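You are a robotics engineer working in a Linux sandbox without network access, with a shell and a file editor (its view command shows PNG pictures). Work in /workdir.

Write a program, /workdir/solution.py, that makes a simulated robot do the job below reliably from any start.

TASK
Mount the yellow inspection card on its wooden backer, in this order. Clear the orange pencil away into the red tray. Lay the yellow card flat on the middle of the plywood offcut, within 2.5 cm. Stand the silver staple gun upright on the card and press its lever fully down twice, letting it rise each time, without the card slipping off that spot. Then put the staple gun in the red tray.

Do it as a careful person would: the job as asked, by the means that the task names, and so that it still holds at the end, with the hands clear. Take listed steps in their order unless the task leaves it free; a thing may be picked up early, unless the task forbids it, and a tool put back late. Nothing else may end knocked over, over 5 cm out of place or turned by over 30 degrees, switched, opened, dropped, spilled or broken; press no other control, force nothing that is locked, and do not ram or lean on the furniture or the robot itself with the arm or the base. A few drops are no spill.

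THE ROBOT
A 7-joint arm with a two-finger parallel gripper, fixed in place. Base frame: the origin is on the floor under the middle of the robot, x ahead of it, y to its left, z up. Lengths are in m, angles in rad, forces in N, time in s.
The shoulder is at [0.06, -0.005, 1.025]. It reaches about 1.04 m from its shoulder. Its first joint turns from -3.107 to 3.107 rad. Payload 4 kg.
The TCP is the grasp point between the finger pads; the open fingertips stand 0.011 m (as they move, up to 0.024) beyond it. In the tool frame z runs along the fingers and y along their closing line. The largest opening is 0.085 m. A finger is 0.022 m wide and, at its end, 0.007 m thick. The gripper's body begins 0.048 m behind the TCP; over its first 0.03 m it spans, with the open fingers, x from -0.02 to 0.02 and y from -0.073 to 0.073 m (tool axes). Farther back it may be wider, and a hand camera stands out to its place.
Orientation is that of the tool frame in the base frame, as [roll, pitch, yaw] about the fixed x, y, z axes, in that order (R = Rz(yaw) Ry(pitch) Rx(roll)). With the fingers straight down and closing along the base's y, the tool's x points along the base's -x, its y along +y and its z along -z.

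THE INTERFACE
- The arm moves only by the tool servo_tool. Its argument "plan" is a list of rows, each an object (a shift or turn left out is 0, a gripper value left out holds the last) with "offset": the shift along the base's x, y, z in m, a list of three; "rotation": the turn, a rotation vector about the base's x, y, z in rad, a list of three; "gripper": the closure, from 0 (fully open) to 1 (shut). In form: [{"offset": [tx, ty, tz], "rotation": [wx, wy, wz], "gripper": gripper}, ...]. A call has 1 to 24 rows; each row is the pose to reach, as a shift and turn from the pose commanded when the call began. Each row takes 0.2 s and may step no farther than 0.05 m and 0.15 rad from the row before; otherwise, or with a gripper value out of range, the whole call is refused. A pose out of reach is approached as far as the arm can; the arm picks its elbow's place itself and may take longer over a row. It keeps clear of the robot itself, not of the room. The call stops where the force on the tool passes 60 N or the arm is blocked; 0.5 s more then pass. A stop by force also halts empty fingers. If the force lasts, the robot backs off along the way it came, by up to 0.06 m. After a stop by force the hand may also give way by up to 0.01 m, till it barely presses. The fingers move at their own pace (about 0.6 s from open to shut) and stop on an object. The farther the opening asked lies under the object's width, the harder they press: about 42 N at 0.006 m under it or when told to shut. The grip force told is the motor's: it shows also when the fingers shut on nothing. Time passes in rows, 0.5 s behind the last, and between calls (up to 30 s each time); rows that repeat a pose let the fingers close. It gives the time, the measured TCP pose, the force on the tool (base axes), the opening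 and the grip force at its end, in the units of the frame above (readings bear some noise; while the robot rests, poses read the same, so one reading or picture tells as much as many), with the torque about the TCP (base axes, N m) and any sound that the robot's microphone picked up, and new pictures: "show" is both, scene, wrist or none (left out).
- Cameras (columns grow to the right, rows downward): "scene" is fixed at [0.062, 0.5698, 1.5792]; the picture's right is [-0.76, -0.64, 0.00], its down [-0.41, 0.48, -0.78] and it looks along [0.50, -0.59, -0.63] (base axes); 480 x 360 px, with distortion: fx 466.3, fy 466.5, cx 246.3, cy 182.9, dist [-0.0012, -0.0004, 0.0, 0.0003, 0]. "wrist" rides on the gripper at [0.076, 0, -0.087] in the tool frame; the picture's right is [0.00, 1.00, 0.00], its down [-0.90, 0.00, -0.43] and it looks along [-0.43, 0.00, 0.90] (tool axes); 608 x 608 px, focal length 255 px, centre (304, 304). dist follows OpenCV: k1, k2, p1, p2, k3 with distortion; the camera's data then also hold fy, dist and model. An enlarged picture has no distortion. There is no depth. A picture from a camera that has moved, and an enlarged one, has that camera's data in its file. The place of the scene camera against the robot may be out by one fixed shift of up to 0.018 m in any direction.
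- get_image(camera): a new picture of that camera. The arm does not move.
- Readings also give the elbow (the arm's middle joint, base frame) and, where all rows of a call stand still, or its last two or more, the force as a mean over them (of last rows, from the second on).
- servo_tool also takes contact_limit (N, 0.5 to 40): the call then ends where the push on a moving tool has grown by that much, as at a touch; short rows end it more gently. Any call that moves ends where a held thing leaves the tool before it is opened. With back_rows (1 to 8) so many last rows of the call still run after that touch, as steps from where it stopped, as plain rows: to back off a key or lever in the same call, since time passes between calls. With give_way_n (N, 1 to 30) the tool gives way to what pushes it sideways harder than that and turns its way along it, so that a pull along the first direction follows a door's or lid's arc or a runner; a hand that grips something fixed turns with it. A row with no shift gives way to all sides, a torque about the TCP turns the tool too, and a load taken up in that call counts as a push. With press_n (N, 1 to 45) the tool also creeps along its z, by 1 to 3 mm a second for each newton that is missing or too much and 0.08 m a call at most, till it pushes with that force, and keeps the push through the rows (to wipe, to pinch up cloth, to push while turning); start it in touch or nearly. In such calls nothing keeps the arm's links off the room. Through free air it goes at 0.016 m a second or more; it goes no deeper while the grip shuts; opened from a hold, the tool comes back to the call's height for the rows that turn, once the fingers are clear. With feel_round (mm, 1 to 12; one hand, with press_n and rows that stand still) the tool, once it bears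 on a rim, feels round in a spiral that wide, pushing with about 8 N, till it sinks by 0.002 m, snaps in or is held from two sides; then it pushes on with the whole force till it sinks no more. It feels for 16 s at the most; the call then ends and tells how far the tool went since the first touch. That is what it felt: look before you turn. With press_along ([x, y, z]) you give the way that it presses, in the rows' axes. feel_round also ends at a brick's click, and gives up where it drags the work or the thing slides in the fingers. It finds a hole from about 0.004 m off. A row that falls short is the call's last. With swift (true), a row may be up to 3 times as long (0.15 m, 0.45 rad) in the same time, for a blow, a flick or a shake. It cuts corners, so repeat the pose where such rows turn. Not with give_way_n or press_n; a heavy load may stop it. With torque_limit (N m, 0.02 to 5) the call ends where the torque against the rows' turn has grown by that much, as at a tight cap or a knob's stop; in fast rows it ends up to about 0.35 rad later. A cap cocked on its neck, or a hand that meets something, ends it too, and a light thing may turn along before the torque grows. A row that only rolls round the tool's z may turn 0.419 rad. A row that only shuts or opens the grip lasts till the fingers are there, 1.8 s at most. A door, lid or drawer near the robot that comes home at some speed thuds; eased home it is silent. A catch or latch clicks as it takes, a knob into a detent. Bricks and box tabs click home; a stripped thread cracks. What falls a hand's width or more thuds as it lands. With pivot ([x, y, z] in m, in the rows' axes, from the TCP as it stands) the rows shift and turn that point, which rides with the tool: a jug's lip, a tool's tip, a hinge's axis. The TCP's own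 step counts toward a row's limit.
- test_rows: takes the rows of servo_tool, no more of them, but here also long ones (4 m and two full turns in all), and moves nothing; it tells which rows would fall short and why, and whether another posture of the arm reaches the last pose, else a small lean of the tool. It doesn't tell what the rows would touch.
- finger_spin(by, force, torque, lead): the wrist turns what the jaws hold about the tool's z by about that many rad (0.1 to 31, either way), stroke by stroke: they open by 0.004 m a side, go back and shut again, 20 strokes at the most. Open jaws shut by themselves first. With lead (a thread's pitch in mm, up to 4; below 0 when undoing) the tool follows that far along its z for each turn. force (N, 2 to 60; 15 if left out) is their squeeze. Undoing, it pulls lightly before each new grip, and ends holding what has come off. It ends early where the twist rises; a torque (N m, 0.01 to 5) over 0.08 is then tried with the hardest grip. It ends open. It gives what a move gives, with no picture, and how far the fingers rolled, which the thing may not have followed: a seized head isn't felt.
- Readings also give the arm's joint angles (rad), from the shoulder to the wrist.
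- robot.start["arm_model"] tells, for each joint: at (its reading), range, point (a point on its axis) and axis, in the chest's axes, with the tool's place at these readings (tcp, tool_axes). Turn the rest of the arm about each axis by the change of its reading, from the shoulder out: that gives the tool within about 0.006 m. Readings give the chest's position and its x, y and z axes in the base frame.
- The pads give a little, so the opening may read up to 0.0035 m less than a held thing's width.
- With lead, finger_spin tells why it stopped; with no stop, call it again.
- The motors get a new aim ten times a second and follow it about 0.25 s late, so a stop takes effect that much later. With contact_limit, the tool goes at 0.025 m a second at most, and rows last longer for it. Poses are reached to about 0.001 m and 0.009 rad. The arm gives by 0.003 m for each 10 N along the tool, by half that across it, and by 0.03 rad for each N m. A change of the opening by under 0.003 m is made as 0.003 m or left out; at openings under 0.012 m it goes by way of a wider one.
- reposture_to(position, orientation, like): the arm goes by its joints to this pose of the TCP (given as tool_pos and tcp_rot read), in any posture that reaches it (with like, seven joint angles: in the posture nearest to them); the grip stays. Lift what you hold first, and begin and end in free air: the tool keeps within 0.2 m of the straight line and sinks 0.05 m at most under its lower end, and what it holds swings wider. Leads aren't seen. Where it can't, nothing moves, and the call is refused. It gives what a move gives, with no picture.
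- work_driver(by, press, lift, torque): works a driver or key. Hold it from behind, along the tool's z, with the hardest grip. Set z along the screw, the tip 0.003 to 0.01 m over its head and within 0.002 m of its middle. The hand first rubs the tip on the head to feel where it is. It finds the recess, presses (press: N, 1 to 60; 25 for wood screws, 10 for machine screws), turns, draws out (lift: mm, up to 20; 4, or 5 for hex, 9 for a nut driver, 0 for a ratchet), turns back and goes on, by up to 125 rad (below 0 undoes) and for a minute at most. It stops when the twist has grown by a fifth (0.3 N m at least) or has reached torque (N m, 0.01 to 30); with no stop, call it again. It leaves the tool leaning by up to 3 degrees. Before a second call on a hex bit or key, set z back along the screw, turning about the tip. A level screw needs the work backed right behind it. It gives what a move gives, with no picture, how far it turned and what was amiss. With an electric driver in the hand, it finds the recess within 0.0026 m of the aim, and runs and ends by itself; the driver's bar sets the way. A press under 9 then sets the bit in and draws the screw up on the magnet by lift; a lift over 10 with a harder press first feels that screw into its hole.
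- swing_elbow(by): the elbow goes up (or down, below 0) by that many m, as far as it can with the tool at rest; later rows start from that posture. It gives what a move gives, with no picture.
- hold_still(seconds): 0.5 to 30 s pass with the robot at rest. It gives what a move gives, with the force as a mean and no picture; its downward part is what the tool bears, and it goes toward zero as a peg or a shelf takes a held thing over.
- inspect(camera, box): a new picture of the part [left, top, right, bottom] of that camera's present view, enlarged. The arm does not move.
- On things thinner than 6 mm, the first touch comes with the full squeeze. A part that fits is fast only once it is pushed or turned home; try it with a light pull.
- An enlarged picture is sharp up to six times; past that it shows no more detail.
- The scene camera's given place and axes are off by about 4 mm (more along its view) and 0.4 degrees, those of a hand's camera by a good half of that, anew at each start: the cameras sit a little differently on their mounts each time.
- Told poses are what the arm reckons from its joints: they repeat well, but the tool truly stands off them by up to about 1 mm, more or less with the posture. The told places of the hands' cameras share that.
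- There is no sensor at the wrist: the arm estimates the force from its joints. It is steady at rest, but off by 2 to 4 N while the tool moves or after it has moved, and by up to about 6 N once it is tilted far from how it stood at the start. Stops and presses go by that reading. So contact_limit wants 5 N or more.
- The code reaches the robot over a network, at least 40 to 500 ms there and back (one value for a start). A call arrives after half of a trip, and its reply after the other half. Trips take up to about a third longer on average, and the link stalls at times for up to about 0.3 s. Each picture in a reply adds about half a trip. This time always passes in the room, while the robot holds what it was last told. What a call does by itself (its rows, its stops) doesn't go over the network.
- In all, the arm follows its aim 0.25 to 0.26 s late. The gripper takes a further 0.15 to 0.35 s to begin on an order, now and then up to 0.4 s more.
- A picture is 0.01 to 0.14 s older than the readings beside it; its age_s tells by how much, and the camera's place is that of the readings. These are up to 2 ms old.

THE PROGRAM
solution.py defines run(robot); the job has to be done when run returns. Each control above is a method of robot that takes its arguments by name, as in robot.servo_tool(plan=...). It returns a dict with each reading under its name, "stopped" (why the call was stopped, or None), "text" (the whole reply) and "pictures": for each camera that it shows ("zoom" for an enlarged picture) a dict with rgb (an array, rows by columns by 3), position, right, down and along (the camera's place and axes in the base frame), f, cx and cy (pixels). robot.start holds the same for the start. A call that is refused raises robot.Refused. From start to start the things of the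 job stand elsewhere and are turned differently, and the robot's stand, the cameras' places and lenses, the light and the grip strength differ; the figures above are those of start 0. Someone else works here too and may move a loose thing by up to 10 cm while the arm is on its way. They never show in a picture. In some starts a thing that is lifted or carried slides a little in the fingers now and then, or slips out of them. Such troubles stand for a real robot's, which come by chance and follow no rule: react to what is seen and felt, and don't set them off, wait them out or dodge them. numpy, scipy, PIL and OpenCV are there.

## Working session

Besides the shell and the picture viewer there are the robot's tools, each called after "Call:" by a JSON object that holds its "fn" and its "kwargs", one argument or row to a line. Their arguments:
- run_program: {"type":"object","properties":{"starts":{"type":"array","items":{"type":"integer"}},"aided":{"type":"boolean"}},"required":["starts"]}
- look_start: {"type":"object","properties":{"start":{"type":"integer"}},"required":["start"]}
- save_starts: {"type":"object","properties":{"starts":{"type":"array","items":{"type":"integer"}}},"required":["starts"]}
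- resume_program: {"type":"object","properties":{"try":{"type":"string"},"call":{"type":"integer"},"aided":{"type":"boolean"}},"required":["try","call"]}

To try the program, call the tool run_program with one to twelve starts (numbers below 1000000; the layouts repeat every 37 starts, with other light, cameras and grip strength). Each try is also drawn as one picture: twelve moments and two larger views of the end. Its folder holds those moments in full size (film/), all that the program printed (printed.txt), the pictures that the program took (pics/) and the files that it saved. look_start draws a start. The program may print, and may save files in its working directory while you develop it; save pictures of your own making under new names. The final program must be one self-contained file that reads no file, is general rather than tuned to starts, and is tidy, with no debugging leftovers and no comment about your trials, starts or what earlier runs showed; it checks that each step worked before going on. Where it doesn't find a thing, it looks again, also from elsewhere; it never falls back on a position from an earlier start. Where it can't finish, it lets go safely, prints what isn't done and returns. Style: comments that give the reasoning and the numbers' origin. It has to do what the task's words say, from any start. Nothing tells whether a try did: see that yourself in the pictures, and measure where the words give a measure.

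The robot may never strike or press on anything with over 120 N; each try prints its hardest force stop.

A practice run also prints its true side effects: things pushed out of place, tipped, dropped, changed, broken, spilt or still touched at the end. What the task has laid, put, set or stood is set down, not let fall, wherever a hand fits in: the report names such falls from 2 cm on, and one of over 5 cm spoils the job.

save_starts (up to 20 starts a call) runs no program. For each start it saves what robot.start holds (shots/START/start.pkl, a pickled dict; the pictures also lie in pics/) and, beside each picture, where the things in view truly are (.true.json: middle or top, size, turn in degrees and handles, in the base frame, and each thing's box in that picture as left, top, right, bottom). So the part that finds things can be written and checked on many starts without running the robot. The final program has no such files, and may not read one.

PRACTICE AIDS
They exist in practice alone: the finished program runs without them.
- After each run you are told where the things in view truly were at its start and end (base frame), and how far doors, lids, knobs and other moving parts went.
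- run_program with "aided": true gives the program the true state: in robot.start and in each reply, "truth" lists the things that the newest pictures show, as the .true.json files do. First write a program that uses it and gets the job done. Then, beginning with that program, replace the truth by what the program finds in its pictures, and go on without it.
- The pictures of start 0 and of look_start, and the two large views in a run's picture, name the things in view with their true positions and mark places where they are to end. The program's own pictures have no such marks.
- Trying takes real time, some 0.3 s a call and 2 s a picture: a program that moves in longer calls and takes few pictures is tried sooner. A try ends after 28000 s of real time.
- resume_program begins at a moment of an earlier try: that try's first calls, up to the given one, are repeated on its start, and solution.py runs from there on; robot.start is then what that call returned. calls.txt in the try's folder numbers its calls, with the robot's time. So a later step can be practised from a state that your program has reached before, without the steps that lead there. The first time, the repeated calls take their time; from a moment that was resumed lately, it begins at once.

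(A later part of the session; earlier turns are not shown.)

```bash
cd /workdir && wc -l src/*.py && cat dev/build.sh && cat src/a_head.py src/b_arm.py
```

```text
  172 src/a_head.py
  136 src/b_arm.py
  195 src/c_room.py
  466 src/d_eyes.py
  755 src/e_job.py
 1724 total
#!/bin/bash
cd /workdir
case $1 in
truth) cat src/a_head.py src/b_arm.py src/c_room.py dev/truth_eyes.py src/e_job.py dev/hooks.py > solution.py;;
dev) cat src/a_head.py src/b_arm.py src/c_room.py src/d_eyes.py src/e_job.py dev/hooks_eyes.py dev/hooks.py > solution.py;;
final) cat src/a_head.py src/b_arm.py src/c_room.py src/d_eyes.py src/e_job.py > solution.py;;
esac
python3 -m py_compile solution.py
"""Mount the yellow inspection card on its plywood backer.

The pencil goes into the tray. The card is wider than the jaws open, so it is slid
over the bench's edge, taken by its faces and laid on the plywood. The staple gun
is stood on it, fired twice and put in the tray.

Every place comes from the wrist camera (an outline of known size is fitted to the
pictures) and every height is confirmed by touch. Each step is a loop: look, act,
look again. That also covers things that were moved meanwhile or that slipped.
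Units are m, rad and N; places are in the robot's base frame.
"""
from collections import Counter, namedtuple
from contextlib import suppress

import cv2
import numpy as np
from scipy import ndimage, optimize
from scipy.spatial.transform import Rotation

UP = np.array([0.0, 0.0, 1.0])

# Measured sizes of the things: length, width, height.
PENCIL = (0.204, 0.014, 0.008)    # its 154 mm orange part, and room for the point at either end
CARD = (0.140, 0.100, 0.003)
PLYWOOD = (0.243, 0.080, 0.018)
TRAY = (0.269, 0.189, 0.060)
TRAY_FLOOR = (0.236, 0.156, 0.004)
GUN = (0.180, 0.030, 0.100)
SIZES = {"pencil": PENCIL, "card": CARD, "plywood": PLYWOOD, "tray": TRAY, "gun": GUN}

# The gun in its own axes (u towards the nose, h up from its sole).
LEVER_FRONT = (0.070, 0.110)      # (u, h) of the two ends of the raised lever's top
LEVER_REAR = (-0.089, 0.144)
GUN_BLOCKS = [                    # u from, u to, half width, h to
    (-0.090, 0.090, 0.015, 0.100),    # frame
    (-0.080, -0.020, 0.025, 0.008),   # rubber foot
    (0.020, 0.072, 0.015, 0.122),     # the sloping lever, as three steps
    (-0.030, 0.020, 0.015, 0.133),
    (-0.090, -0.030, 0.015, 0.144)]

OPEN = 0.085                      # the largest opening of the jaws


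class GiveUp(Exception):
    """The job cannot be carried on; the message says why."""


# ------------------------------------------------------------------ geometry

def heading(angle):
    return np.array([np.cos(angle), np.sin(angle), 0.0])


def about(axis, angle):
    return Rotation.from_rotvec(np.asarray(axis, float) * angle).as_matrix()


def wrapped(angle, period=2 * np.pi):
    return (angle + period / 2) % period - period / 2


def flat_distance(a, b):
    return float(np.hypot(a[0] - b[0], a[1] - b[1]))


def grid(*axes):
    """All combinations of the given coordinates, one point per row."""
    return np.stack(np.meshgrid(*axes, indexing="ij"), -1).reshape(-1, len(axes))


class Place(namedtuple("Place", "x y z yaw")):
    """Where a thing rests: the middle of its underside and the way its length points."""

    @property
    def point(self):
        return np.array(self[:3])

    def to_base(self, local):
        return np.asarray(local, float) @ about(UP, self.yaw).T + self.point

    def to_local(self, points):
        return (np.asarray(points, float) - self.point) @ about(UP, self.yaw)

    def shifted(self, along=0.0, across=0.0, up=0.0, turn=0.0):
        return Place(*self.to_base([along, across, up]), self.yaw + turn)

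    def matches(self, other):
        """Whether two sightings agree as well as they do for a thing that stayed put."""
        return flat_distance(self, other) < 0.012 and abs(wrapped(self.yaw - other.yaw)) < 0.15


class Pose(namedtuple("Pose", "p R")):
    """The TCP's position and the tool's axes (the columns of R)."""

    def moved(self, shift):
        return Pose(self.p + shift, self.R)

    def raised(self, height):
        return self.moved(UP * height)

    def angle_to(self, other):
        return Rotation.from_matrix(other.R @ self.R.T).magnitude()


def downward(camera_side, lean=0.0):
    """Fingers down and the camera (tool x) towards the heading camera_side.

    A positive lean tips the wrist towards the camera's side.
    """
    return about(UP, camera_side) @ about([0, 1, 0], lean) @ np.diag([1.0, -1.0, -1.0])


def sideways(direction, roll):
    """Level fingers along a heading, one above the other.

    roll is +1 or -1: the camera is then on the left or on the right.
    """
    return about(UP, direction) @ np.array([[0, 0, 1], [roll, 0, 0], [0, roll, 0]], float)


def between(a, b, step, turn):
    """Evenly spaced poses after a up to b, as arrays of positions and axes."""
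    rotation = Rotation.from_matrix(b.R @ a.R.T).as_rotvec()
    count = max(1, np.linalg.norm(b.p - a.p) / step, np.linalg.norm(rotation) / turn)
    t = np.linspace(0, 1, int(np.ceil(count)) + 1)[1:, None]
    return a.p + t * (b.p - a.p), Rotation.from_rotvec(t * rotation).as_matrix() @ a.R


def fingertip(opening):
    """How far the fingertips stand beyond the TCP.

    They swing on 57.5 mm links, from 11 mm (open) to 24 mm (shut).
    """
    return np.sqrt(0.0575 ** 2 - (opening / 2 - 0.0057) ** 2) - 0.033


def lowest_tip(R, opening):
    """From the TCP to the middle of the fingertips' lowest edge, for a tool with the axes R."""
    half = np.array([0.011, opening / 2 + 0.007])
    return R @ [*(-half * np.clip(R[2, :2] * 20, -1, 1)), fingertip(opening)]


def hand_balls(opening, fingers=True):
    """Balls (x, y, z, radius in the tool's axes) that cover the hand and the wrist."""
    tip, pad = fingertip(opening), opening / 2
    balls = [(0, 0, -0.105, 0.040), (0, 0, -0.145, 0.045), (0, 0, -0.19, 0.045),
             (0, 0, -0.23, 0.045), (0, 0, -0.27, 0.045), (0, 0, -0.309, 0.047),
             (0.086, 0, -0.102, 0.024),                     # the camera
             (-0.038, 0, -0.100, 0.021)]                    # the box opposite it
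    for side in (-1, 1):
        balls.append((0.064, side * 0.028, -0.152, 0.026))  # the white module
        for x in (-0.007, 0.007):
            balls += [(x, side * (0.050 + 0.08 * opening), -0.070 - 0.2 * opening, 0.012),
                      (x, side * (0.035 + 0.33 * opening), -0.050 - 0.15 * opening, 0.011),
                      (x, side * (pad + 0.020), tip - 0.051, 0.011)]
            if fingers:
                balls += [(x, side * (pad + 0.0065), tip - 0.022, 0.007),
                          (x, side * (pad + 0.0035), tip - 0.004, 0.004)]
    return np.array(balls)


def outline(size, spacing=0.025):
    """Points round the underside of a block of this size, in its own axes."""
    xs, ys = (np.linspace(-s / 2, s / 2, int(np.ceil(s / spacing)) + 1) for s in size[:2])
    return np.vstack([grid(xs, ys[[0, -1]], [0.0]), grid(xs[[0, -1]], ys[1:-1], [0.0])])


GUN_POINTS = np.vstack([
    outline(GUN, 0.03), outline(GUN, 0.03) + [0, 0, 0.07], grid([-0.08, -0.02], [-0.025, 0.025], [0]),
    grid([0.09], [-0.015, 0.015], [0.1]), grid([-0.09], [-0.015, 0.015], [0.144])])


# ------------------------------------------------------------------ the arm

class Arm:
    """The robot's calls, its newest readings and its postures."""

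    def __init__(self, robot):
        self.robot = robot
        self.read(robot.start)
        model = robot.start["arm_model"]
        joints = np.array(model["point"])
        self.shoulder = np.array(robot.start["chest position"]) + [*joints[0, :2], joints[1, 2]]
        self.upper_arm = np.linalg.norm(joints[3] - joints[1])
        self.forearm = np.linalg.norm(joints[5] - joints[3])
        self.hand = np.linalg.norm(np.array(model["tcp"]) - joints[5])
        # Plans stay 0.1 rad inside the joints' ranges, and 0.3 rad away from a
        # stretched elbow or wrist, where small tool moves need large joint moves.
        self.low, self.high = np.array(model["range"]).T + [[0.1], [-0.1]]
        self.low[[3, 5]] = 0.3

    def read(self, reply):
        self.pose = Pose(np.array(reply["tool_pos"]),
                         Rotation.from_euler("xyz", reply["tcp_rot"]).as_matrix())
        self.joints = np.array(reply["joint angles"])
        self.elbow = np.array(reply["elbow"])
        self.opening = reply["gripper_width"]
        self.force = np.array(reply["wrist_force"])
        self.stopped = reply["stopped"]
        self.text = reply["text"]

    def bearing(self, point):
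        return np.arctan2(*(point - self.shoulder)[1::-1])

    def postures(self, p, R):
        """Joint angles, elbows and wrists for tool poses, with the elbow straight up.

        The joints turn about z, y, -z, y, -z, y, -z of the stretched arm. Their
        offsets of about a centimetre are left out: this only serves for planning.
        """
        wrist = p - self.hand * R[:, :, 2]
        x, y, z = (wrist - self.shoulder).T
        a, b = self.upper_arm, self.forearm
        bend = (x * x + y * y + z * z - a * a - b * b) / (2 * a * b)
        q = np.zeros((len(p), 7))
        q[:, 0] = np.arctan2(y, x)
        q[:, 3] = np.arccos(np.clip(bend, -1, 1)) - np.maximum(bend - 1, 0)
        q[:, 1] = (np.arctan2(np.hypot(x, y), z)
                   - np.arctan2(b * np.sin(q[:, 3]), a + b * np.cos(q[:, 3])))
        upper = Rotation.from_euler("ZY", q[:, :2]).as_matrix()
        lower = Rotation.from_euler("ZY", np.c_[q[:, 0], q[:, 1] + q[:, 3]]).as_matrix()
        rest = lower.transpose(0, 2, 1) @ R * [-1, -1, 1]
        q[:, 4] = -np.arctan2(rest[:, 1, 2], rest[:, 0, 2])
        q[:, 5] = np.arccos(np.clip(rest[:, 2, 2], -1, 1))
        q[:, 6] = -np.arctan2(rest[:, 2, 1], -rest[:, 2, 0])
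        return q, self.shoulder + a * upper[:, :, 2], wrist

    def posture(self, pose):
        return self.postures(pose.p[None], pose.R[None])[0][0]

    def reaching(self, pose):
        """The pose with its wrist leant back towards the robot as far as the reach requires."""
        axis = heading(self.bearing(pose.p) - np.pi / 2)
        stretch = abs(self.upper_arm + self.forearm * np.exp(1j * (self.low[3] + 0.1)))
        for lean in np.arange(0, 0.6, 0.02):
            R = about(axis, lean) @ pose.R
            if np.linalg.norm(pose.p - self.hand * R[:, 2] - self.shoulder) < stretch:
                break
        return Pose(pose.p, R)

    def reposture(self, pose):
        """Go to a pose by the joints, into the posture that the plans assume."""
        try:
            self.read(self.robot.reposture_to(
                position=pose.p.tolist(),
                orientation=Rotation.from_matrix(pose.R).as_euler("xyz").tolist(),
                like=self.posture(pose).tolist()))
        except self.robot.Refused:
            return False
        return not self.stopped

    def raise_elbow(self):
        """The servo lets the elbow drift sideways; the plans have it straight up."""
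        wanted = self.postures(self.pose.p[None], self.pose.R[None])[1][0]
        if np.linalg.norm(wanted - self.elbow) > 0.06:
            with suppress(self.robot.Refused):
                self.read(self.robot.swing_elbow(by=float(max(wanted[2] - self.elbow[2], 0) + 0.01)))

    def servo(self, shifts, rotations=None, opening=None, **options):
        """One servo_tool call; the rows count from the present commanded pose."""
        plan = [{"offset": [float(v) for v in shift]} for shift in shifts]
        for i, row in enumerate(plan):
            if rotations is not None:
                row["rotation"] = [float(v) for v in rotations[i]]
            if opening is not None:
                row["gripper"] = float(np.clip(1 - opening / OPEN, 0, 1))
        self.read(self.robot.servo_tool(plan=plan, **options))
        return not self.stopped

    def follow(self, poses, step=0.025, **options):
        """Go through these poses in straight legs, 12 rows a call. False if stopped."""
        legs = [between(a, b, step, 0.14) for a, b in zip([self.pose] + poses, poses)]
        p, R = (np.concatenate(part) for part in zip(*legs))
        for first in range(0, len(p), 12):
            start, rows = self.pose, slice(first, first + 12)
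            if not self.servo(p[rows] - start.p,
                              Rotation.from_matrix(R[rows] @ start.R.T).as_rotvec(), **options):
                return False
            aim = Pose(p[rows][-1], R[rows][-1])
            if np.linalg.norm(self.pose.p - aim.p) > 0.008 or self.pose.angle_to(aim) > 0.05:
                # The servo chose an elbow that ran a joint into its end.
                if "contact_limit" in options or not self.reposture(aim):
                    return False
            elif step > 0.02:
                self.raise_elbow()
        return True

    def feel(self, goal, step=0.002, springy=False):
        """Creep towards a pose. True if something was touched on the way.

        6 N is just above the force reading's error, and 2 mm a row keeps the push
        that builds up during the arm's 0.25 s lag under about 10 N more. A stop is
        only believed when it comes twice at one place, unless the thing is springy.
        """
        for again in range(6):
            start = self.pose.p
            self.follow([goal], min(step, 0.002) if again else step, contact_limit=6)
            if not self.stopped:
                return False
            if springy or again and np.linalg.norm(self.pose.p - start) < 0.002:
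                break
        return True

    def grip(self, opening):
        """Set the opening and wait a second, till the fingers have got there."""
        self.servo(np.zeros((5, 3)), opening=opening)
```

```bash
cd /workdir && cat src/c_room.py
```

```text
# ------------------------------------------------------------------ keeping clear

class Room:
    """What is known of the workplace, and how near points come to it."""

    def __init__(self):
        self.top = None       # the height of the bench top
        self.edge = None      # a Place on its front edge, heading out over the floor
        self.end = None       # the free end of that edge, as a coordinate across it
        self.things = {}      # name: Place
        self.clutter = None   # (corner, cell size, distances) for everything else

    def inside_edge(self, points):
        """How far points lie behind the bench's front edge."""
        return -self.edge.to_local(points)[..., 0]

    def over(self, name, points):
        """Whether all these points lie over a thing."""
        return name in self.things and bool(
            (abs(self.things[name].to_local(points)[..., :2]) < np.divide(SIZES[name][:2], 2)).all())

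    def blocks(self, skip):
        """Obstacles as (Place, lower corner, upper corner) in the Place's axes."""
        blocks = []
        if self.edge is not None:
            def furniture(out_from, out_to, from_end, up_from, up_to):
                span = sorted([self.end - np.sign(self.end) * from_end, -np.sign(self.end) * 2.0])
                blocks.append((self.edge._replace(z=self.top), (out_from, span[0], up_from),
                               (out_to, span[1], up_to)))
            # The bench's measured build, counted from its front edge, free end and top.
            if "bench" not in skip:
                furniture(-0.60, 0.000, 0.00, -0.9, 0.000)
            furniture(-0.10, 0.022, 0.00, -0.9, -0.033)   # drawer fronts
            furniture(-0.10, 0.058, 0.00, -0.9, -0.090)   # their handles
            furniture(-0.90, -0.575, 0.23, -0.9, 1.500)   # the wall behind it
            furniture(-0.60, -0.200, 0.39, 0.515, 1.500)  # the cupboard on that wall
        elif self.top is not None:
            blocks.append((Place(0, 0, self.top, 0), (0.2, -2, -0.9), (2, 2, 0)))
        for name, place in self.things.items():
            if name in skip:
                continue
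            if name == "gun":
                blocks += [(place, (u0, -half, 0), (u1, half, h)) for u0, u1, half, h in GUN_BLOCKS]
            elif name == "tray" and "tray's inside" in skip:
                (a, b, h), (c, d, _) = np.multiply([TRAY, TRAY_FLOOR], [0.5, 0.5, 1])
                blocks += [(place, (-a, -b, 0), (-c, b, h)), (place, (c, -b, 0), (a, b, h)),
                           (place, (-a, -b, 0), (a, -d, h)), (place, (-a, d, 0), (a, b, h))]
            else:
                a, b, h = SIZES[name]
                blocks.append((place, (-a / 2, -b / 2, 0), (a / 2, b / 2, h)))
        return blocks

    def gauge(self, skip=()):
        """A function that gives the distance from points to the nearest obstacle."""
        blocks = self.blocks(skip)
        middles = np.array([at.to_base(np.add(low, high) / 2) for at, low, high in blocks])
        halves = np.array([np.subtract(high, low) / 2 for _, low, high in blocks])
        cos, sin = np.array([heading(at.yaw)[:2] for at, _, _ in blocks]).T

        def distance(points):
            x, y, z = (points[..., i, None] - middles[:, i] for i in range(3))
            a = np.abs(x * cos + y * sin) - halves[:, 0]
            b = np.abs(y * cos - x * sin) - halves[:, 1]
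            c = np.abs(z) - halves[:, 2]
            outside = np.sqrt(np.maximum(a, 0) ** 2 + np.maximum(b, 0) ** 2 + np.maximum(c, 0) ** 2)
            nearest = (outside + np.minimum(np.maximum(np.maximum(a, b), c), 0)).min(-1)
            if self.clutter is not None:
                corner, cell, field = self.clutter
                cells = np.moveaxis((points - corner) / cell, -1, 0)
                nearest = np.minimum(nearest, ndimage.map_coordinates(field, cells, order=1, cval=1))
            return nearest
        return distance


Rating = namedtuple("Rating", "cost gap")


class Planner:
    """Rates tool paths for clearance and reach, and searches for good ones."""

    COMFORT = 0.025   # a gap that swallows the errors of sight, arm and corner cutting

    def __init__(self, arm, room):
        self.arm, self.room = arm, room
        self.random = np.random.default_rng(0)

    def rate_samples(self, p, R, balls, gauge):
        """The Rating of closely spaced poses; a path out of reach has a gap of -1."""
        arm = self.arm
        q, elbow, wrist = arm.postures(p, R)
        hand = p[:, None] + balls[:, :3] @ R.transpose(0, 2, 1)
        links = elbow[:, None] + np.linspace(0, 0.8, 5)[:, None] * (wrist - elbow)[:, None]
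        gaps = np.hstack([gauge(hand) - balls[:, 3], gauge(links) - 0.05]).min(1)
        # The robot's own column: 0.12 m round the shoulder's axis stays free.
        column = np.hypot(*np.moveaxis(hand[..., :2] - arm.shoulder[:2], -1, 0)) - balls[:, 3]
        gaps = np.minimum(gaps, column.min(1) - 0.12)
        q[:, 4:] = np.unwrap(q[:, 4:], axis=0)
        beyond = np.maximum(arm.low - q, q - arm.high).max()
        tight = np.maximum(1 - gaps / self.COMFORT, 0) ** 2
        cost = 2 * tight.max() + tight.mean() + 5 * max(beyond + 0.1, 0)
        return Rating(cost + 10, -1.0) if beyond > 0 else Rating(cost, gaps.min())

    def rate(self, poses, balls, gauge):
        """The Rating of the straight moves through these poses."""
        legs = [(poses[0].p[None], poses[0].R[None])]
        legs += [between(a, b, 0.015, 0.15) for a, b in zip(poses, poses[1:])]
        return self.rate_samples(*(np.concatenate(part) for part in zip(*legs)), balls, gauge)

    def effort(self, pose):
        """A small cost for the joint travel to a pose, to choose among equals."""
        return 0.05 * np.abs(self.arm.posture(pose) - self.arm.joints).max()

    def route(self, goal, opening, load=None, skip=()):
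        """The best path found from here to goal: (Rating, poses after the start).

        The path has three free corners, each a position and the share of the turn
        done by then. They start from a few plain shapes and are then shaken at
        random, keeping what helps. load is the points of a held thing in the
        tool's axes: it is kept low and over the bench, in case it slips out.
        """
        start, room = self.arm.pose, self.room
        gauge = room.gauge(skip)
        balls = hand_balls(opening)
        if load is not None:
            balls = np.vstack([balls, np.c_[load, np.zeros(len(load))]])
        turned = self.turning(start, goal, keep_level=load is not None)

        def samples(corners):
            knots = np.vstack([[*start.p, 0], corners, [*goal.p, 1]])
            steps = np.diff(knots, axis=0)
            lengths = np.linalg.norm(steps[:, :3], axis=1)
            counts = np.maximum(lengths / 0.02, np.abs(steps[:, 3]) * turned.angle / 0.135)
            marks = np.concatenate([[0]] + [i + np.linspace(0, 1, int(n) + 2)[1:]
                                            for i, n in enumerate(counts)])
            path = np.column_stack([np.interp(marks, range(len(knots)), k) for k in knots.T])
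            return path[:, :3], turned(path[:, 3]), lengths.sum() + 0.1 * np.abs(steps[:, 3]).sum()

        def rated(corners):
            p, R, length = samples(corners)
            cost, gap = self.rate_samples(p, R, balls, gauge)
            if load is not None:
                held = p[:, None] + load @ R.transpose(0, 2, 1)
                cost += 4 * (held[..., 2].min(1) - room.top).mean()
                cost += 10 * np.maximum(0.03 - room.inside_edge(held.mean(1)), 0).mean()
            return Rating(cost + length, gap), corners

        shares = np.array([0.25, 0.5, 0.75])
        line = start.p + shares[:, None] * (goal.p - start.p)
        best = rated(np.c_[line, shares])
        if best[0].gap >= self.COMFORT and load is None:
            return best[0], self.poses(samples(best[1]), start)
        shapes = [best]
        ends = np.array([start.p, (start.p + goal.p) / 2, goal.p])
        for rise in (0.0, 0.03, 0.07, 0.12, 0.18):
            for inward in (0.0, 0.1, 0.25):     # the air near the robot is the emptiest
                corners = ends + inward * (self.arm.shoulder - ends) * [[0.3], [1], [0.3]]
                corners[:, 2] = ends[:, 2].max() + rise
                shapes.append(rated(np.c_[corners, [0, 0.5, 1]]))
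        shapes.sort(key=lambda shape: shape[0].cost)
        for rating, corners in shapes[:4]:
            for spread in np.geomspace(0.08, 0.01, 120):
                shake = self.random.normal(size=(3, 4)) * [1, 1, 0.6, 4] * spread
                trial = corners + shake * (self.random.random((3, 1)) < 0.6)
                trial[:, 3] = np.clip(trial[:, 3], 0, 1)
                rating, corners = min((rating, corners), rated(trial), key=lambda r: r[0].cost)
            best = min(best, (rating, corners), key=lambda r: r[0].cost)
            if best[0].gap > 0.6 * self.COMFORT:
                break
        return best[0], self.poses(samples(best[1]), start)

    def turning(self, start, goal, keep_level):
        """The tool's axes as a function of the share of the turn from start to goal.

        The last joint cannot pass its end, so the turn may have to go the long way
        round: about the vertical if something is held, else about the tool's z.
        """
        rotation = Rotation.from_matrix(goal.R @ start.R.T).as_rotvec()
        p, R = between(start, goal, 0.02, 0.1)
        wrist = np.unwrap(np.r_[self.arm.joints[6], self.arm.postures(p, R)[0][:, 6]])
        extra = 2 * np.pi * np.round(wrist[-1] / (2 * np.pi))
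        if keep_level:
            rotation, extra = rotation - extra * UP, 0.0

        def turned(shares):
            t = np.asarray(shares)[:, None]
            return (Rotation.from_rotvec(t * rotation).as_matrix() @ start.R
                    @ Rotation.from_rotvec(t * extra * UP).as_matrix())
        turned.angle = np.linalg.norm(rotation + extra * start.R[:, 2])
        return turned

    @staticmethod
    def poses(samples, start):
        return [Pose(p, R) for p, R in zip(*samples[:2])][1:]
```

```bash
cd /workdir && cat src/d_eyes.py
```

```text
# ------------------------------------------------------------------ seeing

CAMERA = np.array([0.076, 0.0, -0.087])    # the wrist camera's place in the tool's axes

# The left half of the open hand in the wrist picture, with 6 pixels to spare.
# However far the jaws shut, they stay under row 325.
OPEN_HAND = np.array([(0, 462), (38, 424), (78, 424), (122, 414), (144, 390), (184, 341),
                      (213, 339), (221, 378), (200, 440), (204, 492), (230, 481), (304, 481),
                      (304, 608), (0, 608)])
ABOVE_HAND = 325


def slab(length, width, heights, radius=0.0):
    """The corners of a level slab whose upright edges may be rounded."""
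    return np.array([np.sign(heading(a)) * [length / 2 - radius, width / 2 - radius, 0]
                     + radius * heading(a) + h * UP
                     for a in np.radians(np.arange(15, 360, 30)) for h in heights])


LEVER_TOP = np.array([[u, side, h] for u, h in (LEVER_FRONT, LEVER_REAR) for side in (-0.0157, 0.0157)])

# What is looked for of each thing: the corners of a convex body of one colour.
BODIES = {
    "tray": np.vstack([slab(*TRAY[:2], (TRAY[2],), 0.018), slab(0.251, 0.165, (0.0,), 0.012)]),
    "plywood": slab(*PLYWOOD[:2], (PLYWOOD[2],)),
    "card": slab(*CARD[:2], (CARD[2],)),
    "pencil": slab(0.154, PENCIL[1], (0.002, PENCIL[2] - 0.001)),
    "gun": np.vstack([LEVER_TOP, LEVER_TOP - [0.002, 0, 0.008]])}


def ramp(values, zero, one):
    return np.clip((values - zero) / (one - zero), 0, 1)


def grown(mask, pixels):
    return cv2.dilate(mask.astype(np.uint8), np.ones((2 * pixels + 1,) * 2, np.uint8)) > 0


def wood_tones(tones):
    """The bench's tones: the commonest brown, where deeper ones count more than the floor's."""
    warm, yellow, _ = tones.T
    brown = (abs(warm - yellow) < 0.25) * np.exp(4 * np.minimum(warm + yellow, 1.3))
    steps = np.arange(0.2, 0.8, 0.02)
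    counts = ndimage.gaussian_filter(np.histogram2d(warm, yellow, (steps, steps), weights=brown)[0], 1.5)
    peak = steps[list(np.unravel_index(counts.argmax(), counts.shape))] + 0.01
    weights = np.exp(-(((tones[:, :2] - peak) / 0.08) ** 2).sum(1)) + 1e-12
    return (weights @ tones / weights.sum()).astype(np.float32)


class View:
    """One wrist picture: where points appear in it, and how much each pixel is like each thing."""

    def __init__(self, picture, held=None):
        self.position = np.array(picture["position"])
        self.axes = np.array([picture[axis] for axis in ("right", "down", "along")])
        self.f, self.centre = picture["f"], np.array([picture["cx"], picture["cy"]]) - 0.5
        # The logit undoes the camera's tone curve. Light and colour cast then only add
        # to the tones, so they drop out against the bench's own tones.
        self.rgb = rgb = cv2.GaussianBlur(picture["rgb"].astype(np.float32), (0, 0), 0.7)
        red, green, blue = np.moveaxis(np.log((rgb + 4) / (320 - rgb)), -1, 0)
        tones = np.dstack([red - green, green - blue, green])
        warm, yellow, light = np.moveaxis(tones - wood_tones(tones[::4, ::4].reshape(-1, 3)), -1, 0)
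        # Measured (warm, yellow): card (-0.12, 0.45), lever (0.15, 0.47), pencil (0.75, 0.2),
        # tray (0.9, -0.2), floor (-0.2, -0.25). Each limit lies midway between two of these.
        amber, orange = warm - 0.2 * (yellow - 0.45), yellow - 0.15 * warm
        self.like = like = {
            "card": ramp(yellow - 0.3 * warm, 0.12, 0.28) * ramp(yellow, 0.0, 0.1) * ramp(amber, 0.07, -0.01),
            "gun": ramp(yellow, 0.12, 0.26) * ramp(amber, -0.01, 0.07) * ramp(yellow - warm, -0.2, -0.05),
            "tray": ramp(warm, 0.3, 0.55) * ramp(warm - yellow, 0.55, 0.8),
            "wood": ramp(abs(yellow), 0.26, 0.16) * ramp(abs(yellow - warm), 0.3, 0.2),
            "warm": np.clip(warm + yellow, -0.6, 0.0)}
        # The pencil is told from the tray by the tray's own tone. Where red meets
        # yellow or brown, the blur leaves a thin orange line, which is wiped out.
        orange -= np.median(np.r_[orange[like["tray"] > 0.5], np.full(2000, -0.33)])
        like["pencil"] = cv2.morphologyEx(
            ramp(warm, 0.25, 0.45) * ramp(orange, 0.13, 0.29) * ramp(warm - yellow, 0.1, 0.25),
            cv2.MORPH_OPEN, np.ones((3, 3)))
        # The plywood has the bench's colour, but is about 0.3 lighter. NaN means hidden.
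        like["plywood"] = np.where(grown(like["wood"] < 0.3, 1), np.nan, light / 0.3)
        like["card"][grown(cv2.blur(like["gun"], (5, 5)) > 0.7, 4)] = np.nan
        # Tools are grey or dark red and darker than the bench; their bits are thin lines.
        self.dark = (yellow < -0.22) & (light < -0.1) & (like["tray"] < 0.3)
        self.lines = np.abs(rgb - cv2.medianBlur(picture["rgb"], 11)).max(-1) > 0.13 * (rgb.max(-1) + 40)

        self.hidden = np.zeros(green.shape, np.uint8)
        if held is None:
            cv2.fillPoly(self.hidden, [OPEN_HAND, OPEN_HAND * [-1, 1] + [green.shape[1], 0]], 1)
        else:
            self.hidden[ABOVE_HAND:] = 1
            self.hidden |= grown(self.silhouette(held), 6)
        for image in like.values():
            image[self.hidden > 0] = np.nan

    def depth(self, points):
        return np.maximum((points - self.position) @ self.axes[2], 0.01)

    def project(self, points):
        return self.centre + self.f * ((points - self.position) @ self.axes[:2].T) / self.depth(points)[..., None]

    def silhouette(self, points):
        """The pixels covered by the convex body with these corners."""
        hull = cv2.convexHull(np.round(self.project(points)).astype(np.int32))
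        return cv2.fillConvexPoly(np.zeros(self.rgb.shape[:2], np.uint8), hull, 1) > 0

    @staticmethod
    def sample(image, pixels):
        """The image at a table of pixel positions; NaN outside it."""
        return cv2.remap(image, pixels.astype(np.float32), None, cv2.INTER_LINEAR, borderValue=(np.nan,) * 3)

    def above(self, name, points):
        """The likeness to a thing at a table of points."""
        return self.sample(self.like[name], self.project(points))

    def edges(self, name, place, reach):
        """Look for the thing's border within reach of where it would be.

        Returns 100 points of the border in the thing's axes, the border's normals in the
        picture, the pixels found (NaN for none) and which of the points are in sight.
        """
        body = BODIES[name]
        corners = self.project(place.to_base(body))
        ring = cv2.convexHull(corners.astype(np.float32), returnPoints=False)[:, 0]
        ring = np.append(ring, ring[0])
        marks = np.cumsum(np.r_[0, np.linalg.norm(np.diff(body[ring], axis=0), axis=1)])
        at = (np.arange(100) + 0.5) / 100 * marks[-1]
        points = np.column_stack([np.interp(at, marks, column) for column in body[ring].T])
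        sides = np.diff(corners[ring], axis=0)[np.searchsorted(marks, at) - 1]
        normals = sides[:, ::-1] * [1, -1] / (np.linalg.norm(sides, axis=1)[:, None] + 1e-9)
        pixels = self.project(place.to_base(points))
        span = int(np.clip(reach * self.f / self.depth(place.to_base(body)).mean(), 3, 40))
        steps = np.arange(-span - 1.5, span + 2, 0.5)
        across = pixels[:, None] + steps[:, None] * normals[:, None]
        profile, colours = self.sample(self.like[name], across), self.sample(self.rgb, across)
        drop, steps = profile[:, :-6] - profile[:, 6:], steps[3:-3]
        in_sight = np.isfinite(drop[:, abs(steps) <= 1]).all(1)
        drop = np.maximum(np.nan_to_num(drop), 0)
        best = np.argmax(drop * (1 - 0.4 * (steps / span) ** 2), axis=1)
        # The likeness tells which edge it is; the plain colours tell exactly where.
        change = np.nan_to_num(((colours[:, 1:-5] - colours[:, 5:-1]) ** 2).sum(-1))
        weight = change * (abs(steps - steps[best, None]) <= 2.5) + 1e-9
        found = pixels + normals * ((weight @ steps) / weight.sum(1))[:, None]
        found[drop[np.arange(100), best] < 0.3] = np.nan
        return points, normals, found, in_sight


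# share: the part of the border in sight that the picture confirms; count: how many
# points of it that is; doubt: by how much the place could be off, given those points.
Fit = namedtuple("Fit", "place share count doubt")


def fit_border(name, views, place, reaches, z_doubt):
    """Move a thing till its border lies on the pictures' edges, looking ever more narrowly."""
    start = np.array(place)
    slack = np.array([0.03, 0.03, z_doubt, 0.3])
    for reach in reaches:
        seen = [(view, *view.edges(name, place, reach)) for view in views]

        def misses(values):
            at = Place(*values)
            return np.concatenate([((view.project(at.to_base(points)) - found) * normals).sum(1)
                                   for view, points, normals, found, _ in seen])
        values = np.array(place)
        for scale in reach * np.array([600, 400, 300, 200]) + 0.5:
            miss = misses(values)
            slopes = np.nan_to_num([(misses(values + 1e-4 * unit) - miss) / 1e-4 for unit in np.eye(4)]).T
            weights = np.nan_to_num(1 / (1 + (miss / scale) ** 2) ** 2)
            # Neighbouring points err alike, so ten of them count as one measurement.
            firmness = 0.1 * slopes.T @ (weights[:, None] * slopes) + np.diag(slack ** -2)
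            pull = 0.1 * slopes.T @ (weights * np.nan_to_num(miss)) + (values - start) / slack ** 2
            values = values - np.linalg.solve(firmness, pull)
        place = Place(*values)
    points, in_sight = (np.concatenate([item[i] for item in seen]) for i in (1, 4))
    # The short ends alone fix the place lengthwise, so their few points count for more.
    size = np.ptp(BODIES[name], axis=0)[:2]
    at_end = np.argmax(abs(points[:, :2] - BODIES[name][:, :2].mean(0)) / size, axis=1) == 0
    worth = in_sight * np.where(at_end, np.sqrt(size[0] / size[1]), 1)
    leeway = np.repeat([1 + 0.0008 * view.f / view.depth(place.to_base(BODIES[name])).mean()
                        for view in views], 100)
    count = worth @ np.nan_to_num(1 / (1 + (misses(values) / leeway) ** 2))
    doubt = np.sqrt(np.diag(np.linalg.inv(firmness)) @ [1, 1, 0, 0.05 ** 2])
    return Fit(place, count / (worth.sum() + 5), count, doubt)


def level_table(xs, ys):
    return grid(xs, ys, [0.0]).reshape(len(xs), len(ys), 3)


def plane(middle, reach, cell):
    """A square table of level points round a point."""
    steps = cell * np.arange(-(reach // cell), reach // cell + 1)
    return middle + level_table(steps, steps)


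def guesses(name, views, middle, reach, count):
    """The likeliest Places for a thing within reach of the point middle.

    The pictures are redrawn as seen from above. For every place and turn, the edges
    that face the right way are summed along the four sides of the thing's outline.
    """
    cell, body = 0.005, BODIES[name]
    half = np.ptp(body, axis=0)[:2] / 2
    top = body[body[:, 2] >= np.median(body[:, 2]), 2].mean()
    points = plane(middle, reach + half[1], cell)
    slopes = np.array([np.gradient(view.above(name, points + top * UP)) for view in views])
    seen = np.isfinite(slopes).all(1).sum(0)
    slopes = np.nan_to_num(slopes)
    window = plane(np.zeros(3), np.hypot(*half) + 3 * cell, cell)
    yaws = np.radians(np.arange(0, 180, 5))
    scores = np.zeros((len(yaws), *seen.shape), np.float32)
    for score, yaw in zip(scores, yaws):
        for quarter in range(4):
            side = Place(0, 0, 0, yaw + quarter * np.pi / 2)
            out, along, _ = np.moveaxis(side.to_local(window), -1, 0)
            line = np.exp(-((out - half[quarter % 2]) / 0.006) ** 2) * (abs(along) < half[1 - quarter % 2])
            cos, sin = heading(side.yaw)[:2].astype(np.float32)
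            drop = ramp(-cos * slopes[:, 0] - sin * slopes[:, 1], 0.15, 0.45).sum(0) / (seen + 0.5)
            score += cv2.filter2D(drop.astype(np.float32), -1, line)
    turns, best = yaws[np.argmax(scores, 0)], np.max(scores, 0)
    for _ in range(count):
        peak = np.unravel_index(best.argmax(), best.shape)
        yield Place(*points[peak], turns[peak])
        best[np.linalg.norm(points - points[peak], axis=-1) < 0.025] = -np.inf


def bench_height(views, middle):
    """The level at which the pictures agree best on where the card is."""
    levels = middle[2] + np.arange(-0.40, 0.10, 0.01)
    agreement = []
    for level in levels:
        points = plane(np.r_[middle[:2], level], 1.1, 0.01)
        cards = np.nan_to_num([view.above("card", points) for view in views])
        agreement.append((cards.sum(0) ** 2 - (cards ** 2).sum(0)).sum() / (cards.sum() + 1))
    return levels[np.argmax(agreement)]


def warmth(views, points):
    """How warm the colour is at a table of points: the floor is greyer than the bench."""
    seen = np.array([view.above("warm", points) for view in views])
    return np.ma.masked_invalid(seen).mean(0)


def rough_edge(views, card, shoulder):
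    """The longest edge of the bench within 0.25 m of the card, and its end by the robot."""
    best = -np.inf, None
    out, along = np.arange(-0.08, 0.29, 0.01), np.arange(-0.5, 0.5, 0.025)
    for yaw in np.radians(np.arange(0, 360, 2)):
        table = warmth(views, card._replace(yaw=yaw).to_base(level_table(out, along)))
        drop = (table[:-2] - table[2:]).filled(0).sum(1)
        drop = np.convolve(drop, [1, 2, 1], "same")
        if drop.max() > best[0]:
            best = drop.max(), card._replace(yaw=yaw).shifted(out[1 + drop.argmax()])
    edge = best[1]
    along = np.sign(edge.to_local(shoulder)[1]) * np.arange(0.1, 0.9, 0.01)
    table = warmth(views, edge.to_base(level_table(np.arange(-0.5, -0.02, 0.01), along)))
    drop = (table[:, :-4] - table[:, 4:]).filled(0).sum(0)
    return edge, along[2 + np.convolve(drop, [1, 2, 1], "same").argmax()]


def exact_edge(views, edge, reach):
    """The line where the wood first ends, seen from the bench; None if there is none.

    The drawer under the top is of the same wood and stands out farther, but a dark
    line parts the two.
    """
    out, along = np.arange(-reach - 0.005, reach + 0.005, 0.001), np.arange(-0.4, 0.4, 0.002)
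    table = edge.to_base(level_table(out, along))
    marks = []
    for view in views:
        pixels = view.project(table)
        colour = np.log(view.sample(view.rgb, pixels) + 10).reshape(len(out), -1, 10, 3).mean(2)
        wood = view.sample(view.like["wood"], pixels).reshape(len(out), -1, 10).mean(2)
        change = np.linalg.norm(colour[4:] - colour[:-4], axis=-1)
        peak = (change > 0.1) & (change >= ndimage.maximum_filter1d(np.nan_to_num(change), 5, axis=0))
        for i, first in enumerate(peak.argmax(0)):
            if first > 2 and (wood[:first - 1, i] > 0.5).all() and np.isfinite(wood[:first + 5, i]).all():
                marks.append((out[first + 2], along[10 * i + 5]))
    if len(marks) < 6:
        return None
    offset, along = np.transpose(marks)
    lines = grid(out, np.arange(-1, 1, 0.02) * reach / 0.5)
    votes = np.exp(-((offset - lines[:, :1] - lines[:, 1:] * along) / 0.002) ** 2).sum(1)
    shift, slope = lines[(votes * (1 - 0.1 * abs(lines[:, 1]) * 0.5 / reach)).argmax()]
    return edge.shifted(shift, turn=-slope) if votes.max() > max(5, 0.3 * len(marks)) else None


class Clutter:
    """Whatever else stands on the bench, as the cubes that no picture shows to be empty.

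    A cube is empty once the bench or one of the job's things was seen through it. It
    counts as filled if it hid the bench in two pictures and was never seen to be empty.
    """

    CELL = 0.01

    def __init__(self, room, shoulder):
        self.room = room
        steps = np.arange(-1.0, 1.2, self.CELL)
        ground = grid(steps, steps, [0.0]) + [*shoulder[:2], room.top]
        ground = ground[self.on_bench(ground) & (np.linalg.norm(ground - shoulder, axis=1) < 1.1)]
        # Under 3 cm, print and shadows would pass for things.
        self.cubes = (ground[:, None] + np.arange(0.03, 0.305, self.CELL)[:, None] * UP).reshape(-1, 3)
        self.votes = np.zeros(len(self.cubes))

    def on_bench(self, points):
        room = self.room
        out, across, _ = room.edge.to_local(points).T
        return (out < -0.015) & (out > -0.55) & (across / room.end < 1 - 0.025 / abs(room.end))

    def carve(self, *views):
        for view in views:
            self.see_through(view)
        self.room.clutter = self.distances()

    def see_through(self, view):
        things = self.room.things

        def shape(name, points, margin):
            if name not in things:
                return np.zeros_like(view.dark)
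            return grown(view.silhouette(things[name].to_base(points)), margin)
        pixels = view.project(self.cubes)
        inside = np.flatnonzero(((pixels > 0) & (pixels < len(view.dark) - 1)).all(1))
        cubes, (column, row) = self.cubes[inside], np.round(pixels[inside]).astype(int).T
        radius = np.minimum(0.7 * self.CELL * view.f / view.depth(cubes), 7)

        def covers(mask):
            return ndimage.distance_transform_edt(~mask)[row, column] < radius
        # The gun is as grey as any tool. It tells nothing, except that the air
        # above it is empty if its lever shows in full.
        hand, gun, lever = view.hidden > 0, shape("gun", GUN_POINTS, 3), shape("gun", BODIES["gun"], 0)
        in_full = (view.like["gun"][lever] > 0.5).sum() > 0.8 * lever.sum()
        unknown = covers(hand) | covers(gun) & ~(in_full & (cubes[:, 2] > self.room.top + 0.16))
        printed = np.any([shape(name, BODIES[name], 4) for name in ("card", "pencil", "plywood")], axis=0)
        red = (view.like["tray"] > 0.3) & ~shape("tray", BODIES["tray"], 4) & ~printed
        dark, lines = covers((view.dark | red) & ~hand & ~gun), covers(view.lines & ~hand & ~gun & ~printed)
        self.votes[inside] += np.maximum(dark, 0.5 * lines)
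        keep = np.ones(len(self.cubes), bool)
        keep[inside[~(dark | lines | unknown)]] = False
        # Shadows cling to the job's own things, and other things keep a finger's width off them.
        for name in {"gun", "tray"} & set(things):
            reach = np.array(SIZES[name]) * [0.5, 0.5, 1] + ([0.02, 0.025, 0.06] if name == "gun" else 0.015)
            keep &= (abs(things[name].to_local(self.cubes)) > reach).any(1)
        self.cubes, self.votes = self.cubes[keep], self.votes[keep]

    def distances(self):
        """A corner, the cell size and a table of distances to the filled cubes."""
        cubes = self.cubes[self.votes >= 2]
        if not len(cubes):
            return None
        corner = np.r_[cubes[:, :2].min(0) - 0.12, self.room.top - 0.02]
        cells = np.round((cubes - corner) / self.CELL).astype(int)
        filled = np.zeros(cells.max(0) + 12, bool)
        filled[tuple(cells.T)] = True
        # A real thing stands on the bench, on more than a label's or a seam's few cubes.
        labels, count = ndimage.label(filled, np.ones((3, 3, 3)))
        filled &= (np.bincount(labels[..., 5].ravel(), minlength=count + 1) >= 25)[labels]
        filled[..., :5] = filled[..., 5:6]
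        return corner, self.CELL, ndimage.distance_transform_edt(~filled, self.CELL)


class Eyes:
    """Keeps the Room up to date from the wrist camera's pictures."""

    def __init__(self, robot, room, shoulder):
        self.robot, self.room, self.shoulder = robot, room, shoulder
        self.clutter = None
        self.top_doubt = 0.015    # by how much the bench's height may be off

    def snap(self, held=None):
        """Take a picture; held is the points of a thing in the hand."""
        return View(self.robot.get_image(camera="wrist")["pictures"]["wrist"], held)

    def level_under(self, name, point):
        """The height of what a thing at this point would rest on."""
        room = self.room
        if name not in ("tray", "plywood"):
            if room.over("tray", point):
                return room.top + TRAY_FLOOR[2]
            if room.over("plywood", point):
                return room.top + PLYWOOD[2] + CARD[2] * (name == "gun")
        return room.top

    def best_fit(self, name, views, starts):
        """Fit the thing from each of these places, and prefer the one where it was."""
        known = self.room.things.get(name)
        if name == "gun":
            starts = starts + [start.shifted(LEVER_FRONT[0] + LEVER_REAR[0], turn=np.pi) for start in starts]
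        rated = []
        for start in starts:
            place = fit_border(name, views, start, (0.025, 0.012, 0.006), 0.015).place
            # The apparent size gives the height to 7 mm; what is well above that lies on something.
            level = self.level_under(name, place.point)
            resting = place.z < level + 0.011
            z = level if resting else place.z
            fit = fit_border(name, views, place._replace(z=z), (0.008, 0.004), 0.004)
            place, score = fit.place._replace(z=z), fit.count * fit.share * (1 if resting else 0.7)
            if known is not None:
                if name != "gun":    # the others look the same either way round
                    place = place._replace(yaw=known.yaw + wrapped(place.yaw - known.yaw, np.pi))
                score *= 1.3 if place.matches(known) else 1
            rated.append((score, fit._replace(place=place)))
        return max(rated)[1]

    def search(self, views):
        """Find everything anew in pictures of the whole bench. Returns what was not found."""
        room = self.room
        ahead = self.shoulder[:2] + [0.5, 0]
        if room.edge is None:
            middle = np.r_[ahead, bench_height(views, self.shoulder)]
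            card = max((fit_border("card", views, start, (0.02, 0.012, 0.006), 0.015)
                        for start in guesses("card", views, middle, 0.55, 3)), key=lambda fit: fit.count)
            if card.share < 0.5:
                return ["card"]
            room.top = card.place.z
            edge, room.end = rough_edge(views, card.place, self.shoulder)
            room.edge = exact_edge(views, edge, 0.03)
            if room.edge is None:
                return ["bench's edge"]
        missing = []
        for name in BODIES:
            # Halfway up the plywood will do for things on it as for things beside it.
            middle = np.r_[ahead, room.top + PLYWOOD[2] / 2 * (name not in ("tray", "plywood"))]
            fit = self.best_fit(name, views, list(guesses(name, views, middle, 0.55, 4)))
            if fit.share > 0.5 and fit.doubt < 0.005:
                room.things[name] = fit.place
            else:
                missing.append(name)
        self.clutter = Clutter(room, self.shoulder)
        self.clutter.carve(*views)
        return missing

    def look(self, *names, held=None):
        """Take a picture, and return those of the named things that it shows.

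        People move things by up to 0.1 m, so each is sought within 0.15 m of its known
        place. The other things are only corrected where they have plainly moved.
        """
        room, views = self.room, [self.snap(held)]
        found = set()
        for name in [name for name in BODIES if name in room.things]:
            known = room.things[name]
            fit = self.best_fit(name, views, [known, *guesses(name, views, known.point, 0.15, 3)])
            if name in names and fit.share > 0.6 and fit.doubt < 0.005:
                room.things[name] = fit.place
                found.add(name)
            elif fit.share > 0.8 and fit.count > 70 and flat_distance(fit.place, known) > 0.025:
                room.things[name] = fit.place
        if "card" in found and room.inside_edge(room.things["card"].point) < 0.15:
            # Card and edge in one picture: the camera's error drops out of their distance.
            room.edge = exact_edge(views, room.edge, 0.012) or room.edge
        if held is None:
            self.clutter.carve(*views)
        return found

    def felt(self, name, point):
        """A thing was felt to rest at this point; that beats the camera's idea of the bench's height."""
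        room = self.room
        error = point[2] + 0.001 - self.level_under(name, point)    # the arm gives by 1 mm
        if abs(error) > self.top_doubt:
            return
        self.top_doubt = 0.005
        room.top += error
        room.edge = room.edge.shifted(up=error)
        for other, place in room.things.items():
            room.things[other] = place.shifted(up=error)
```

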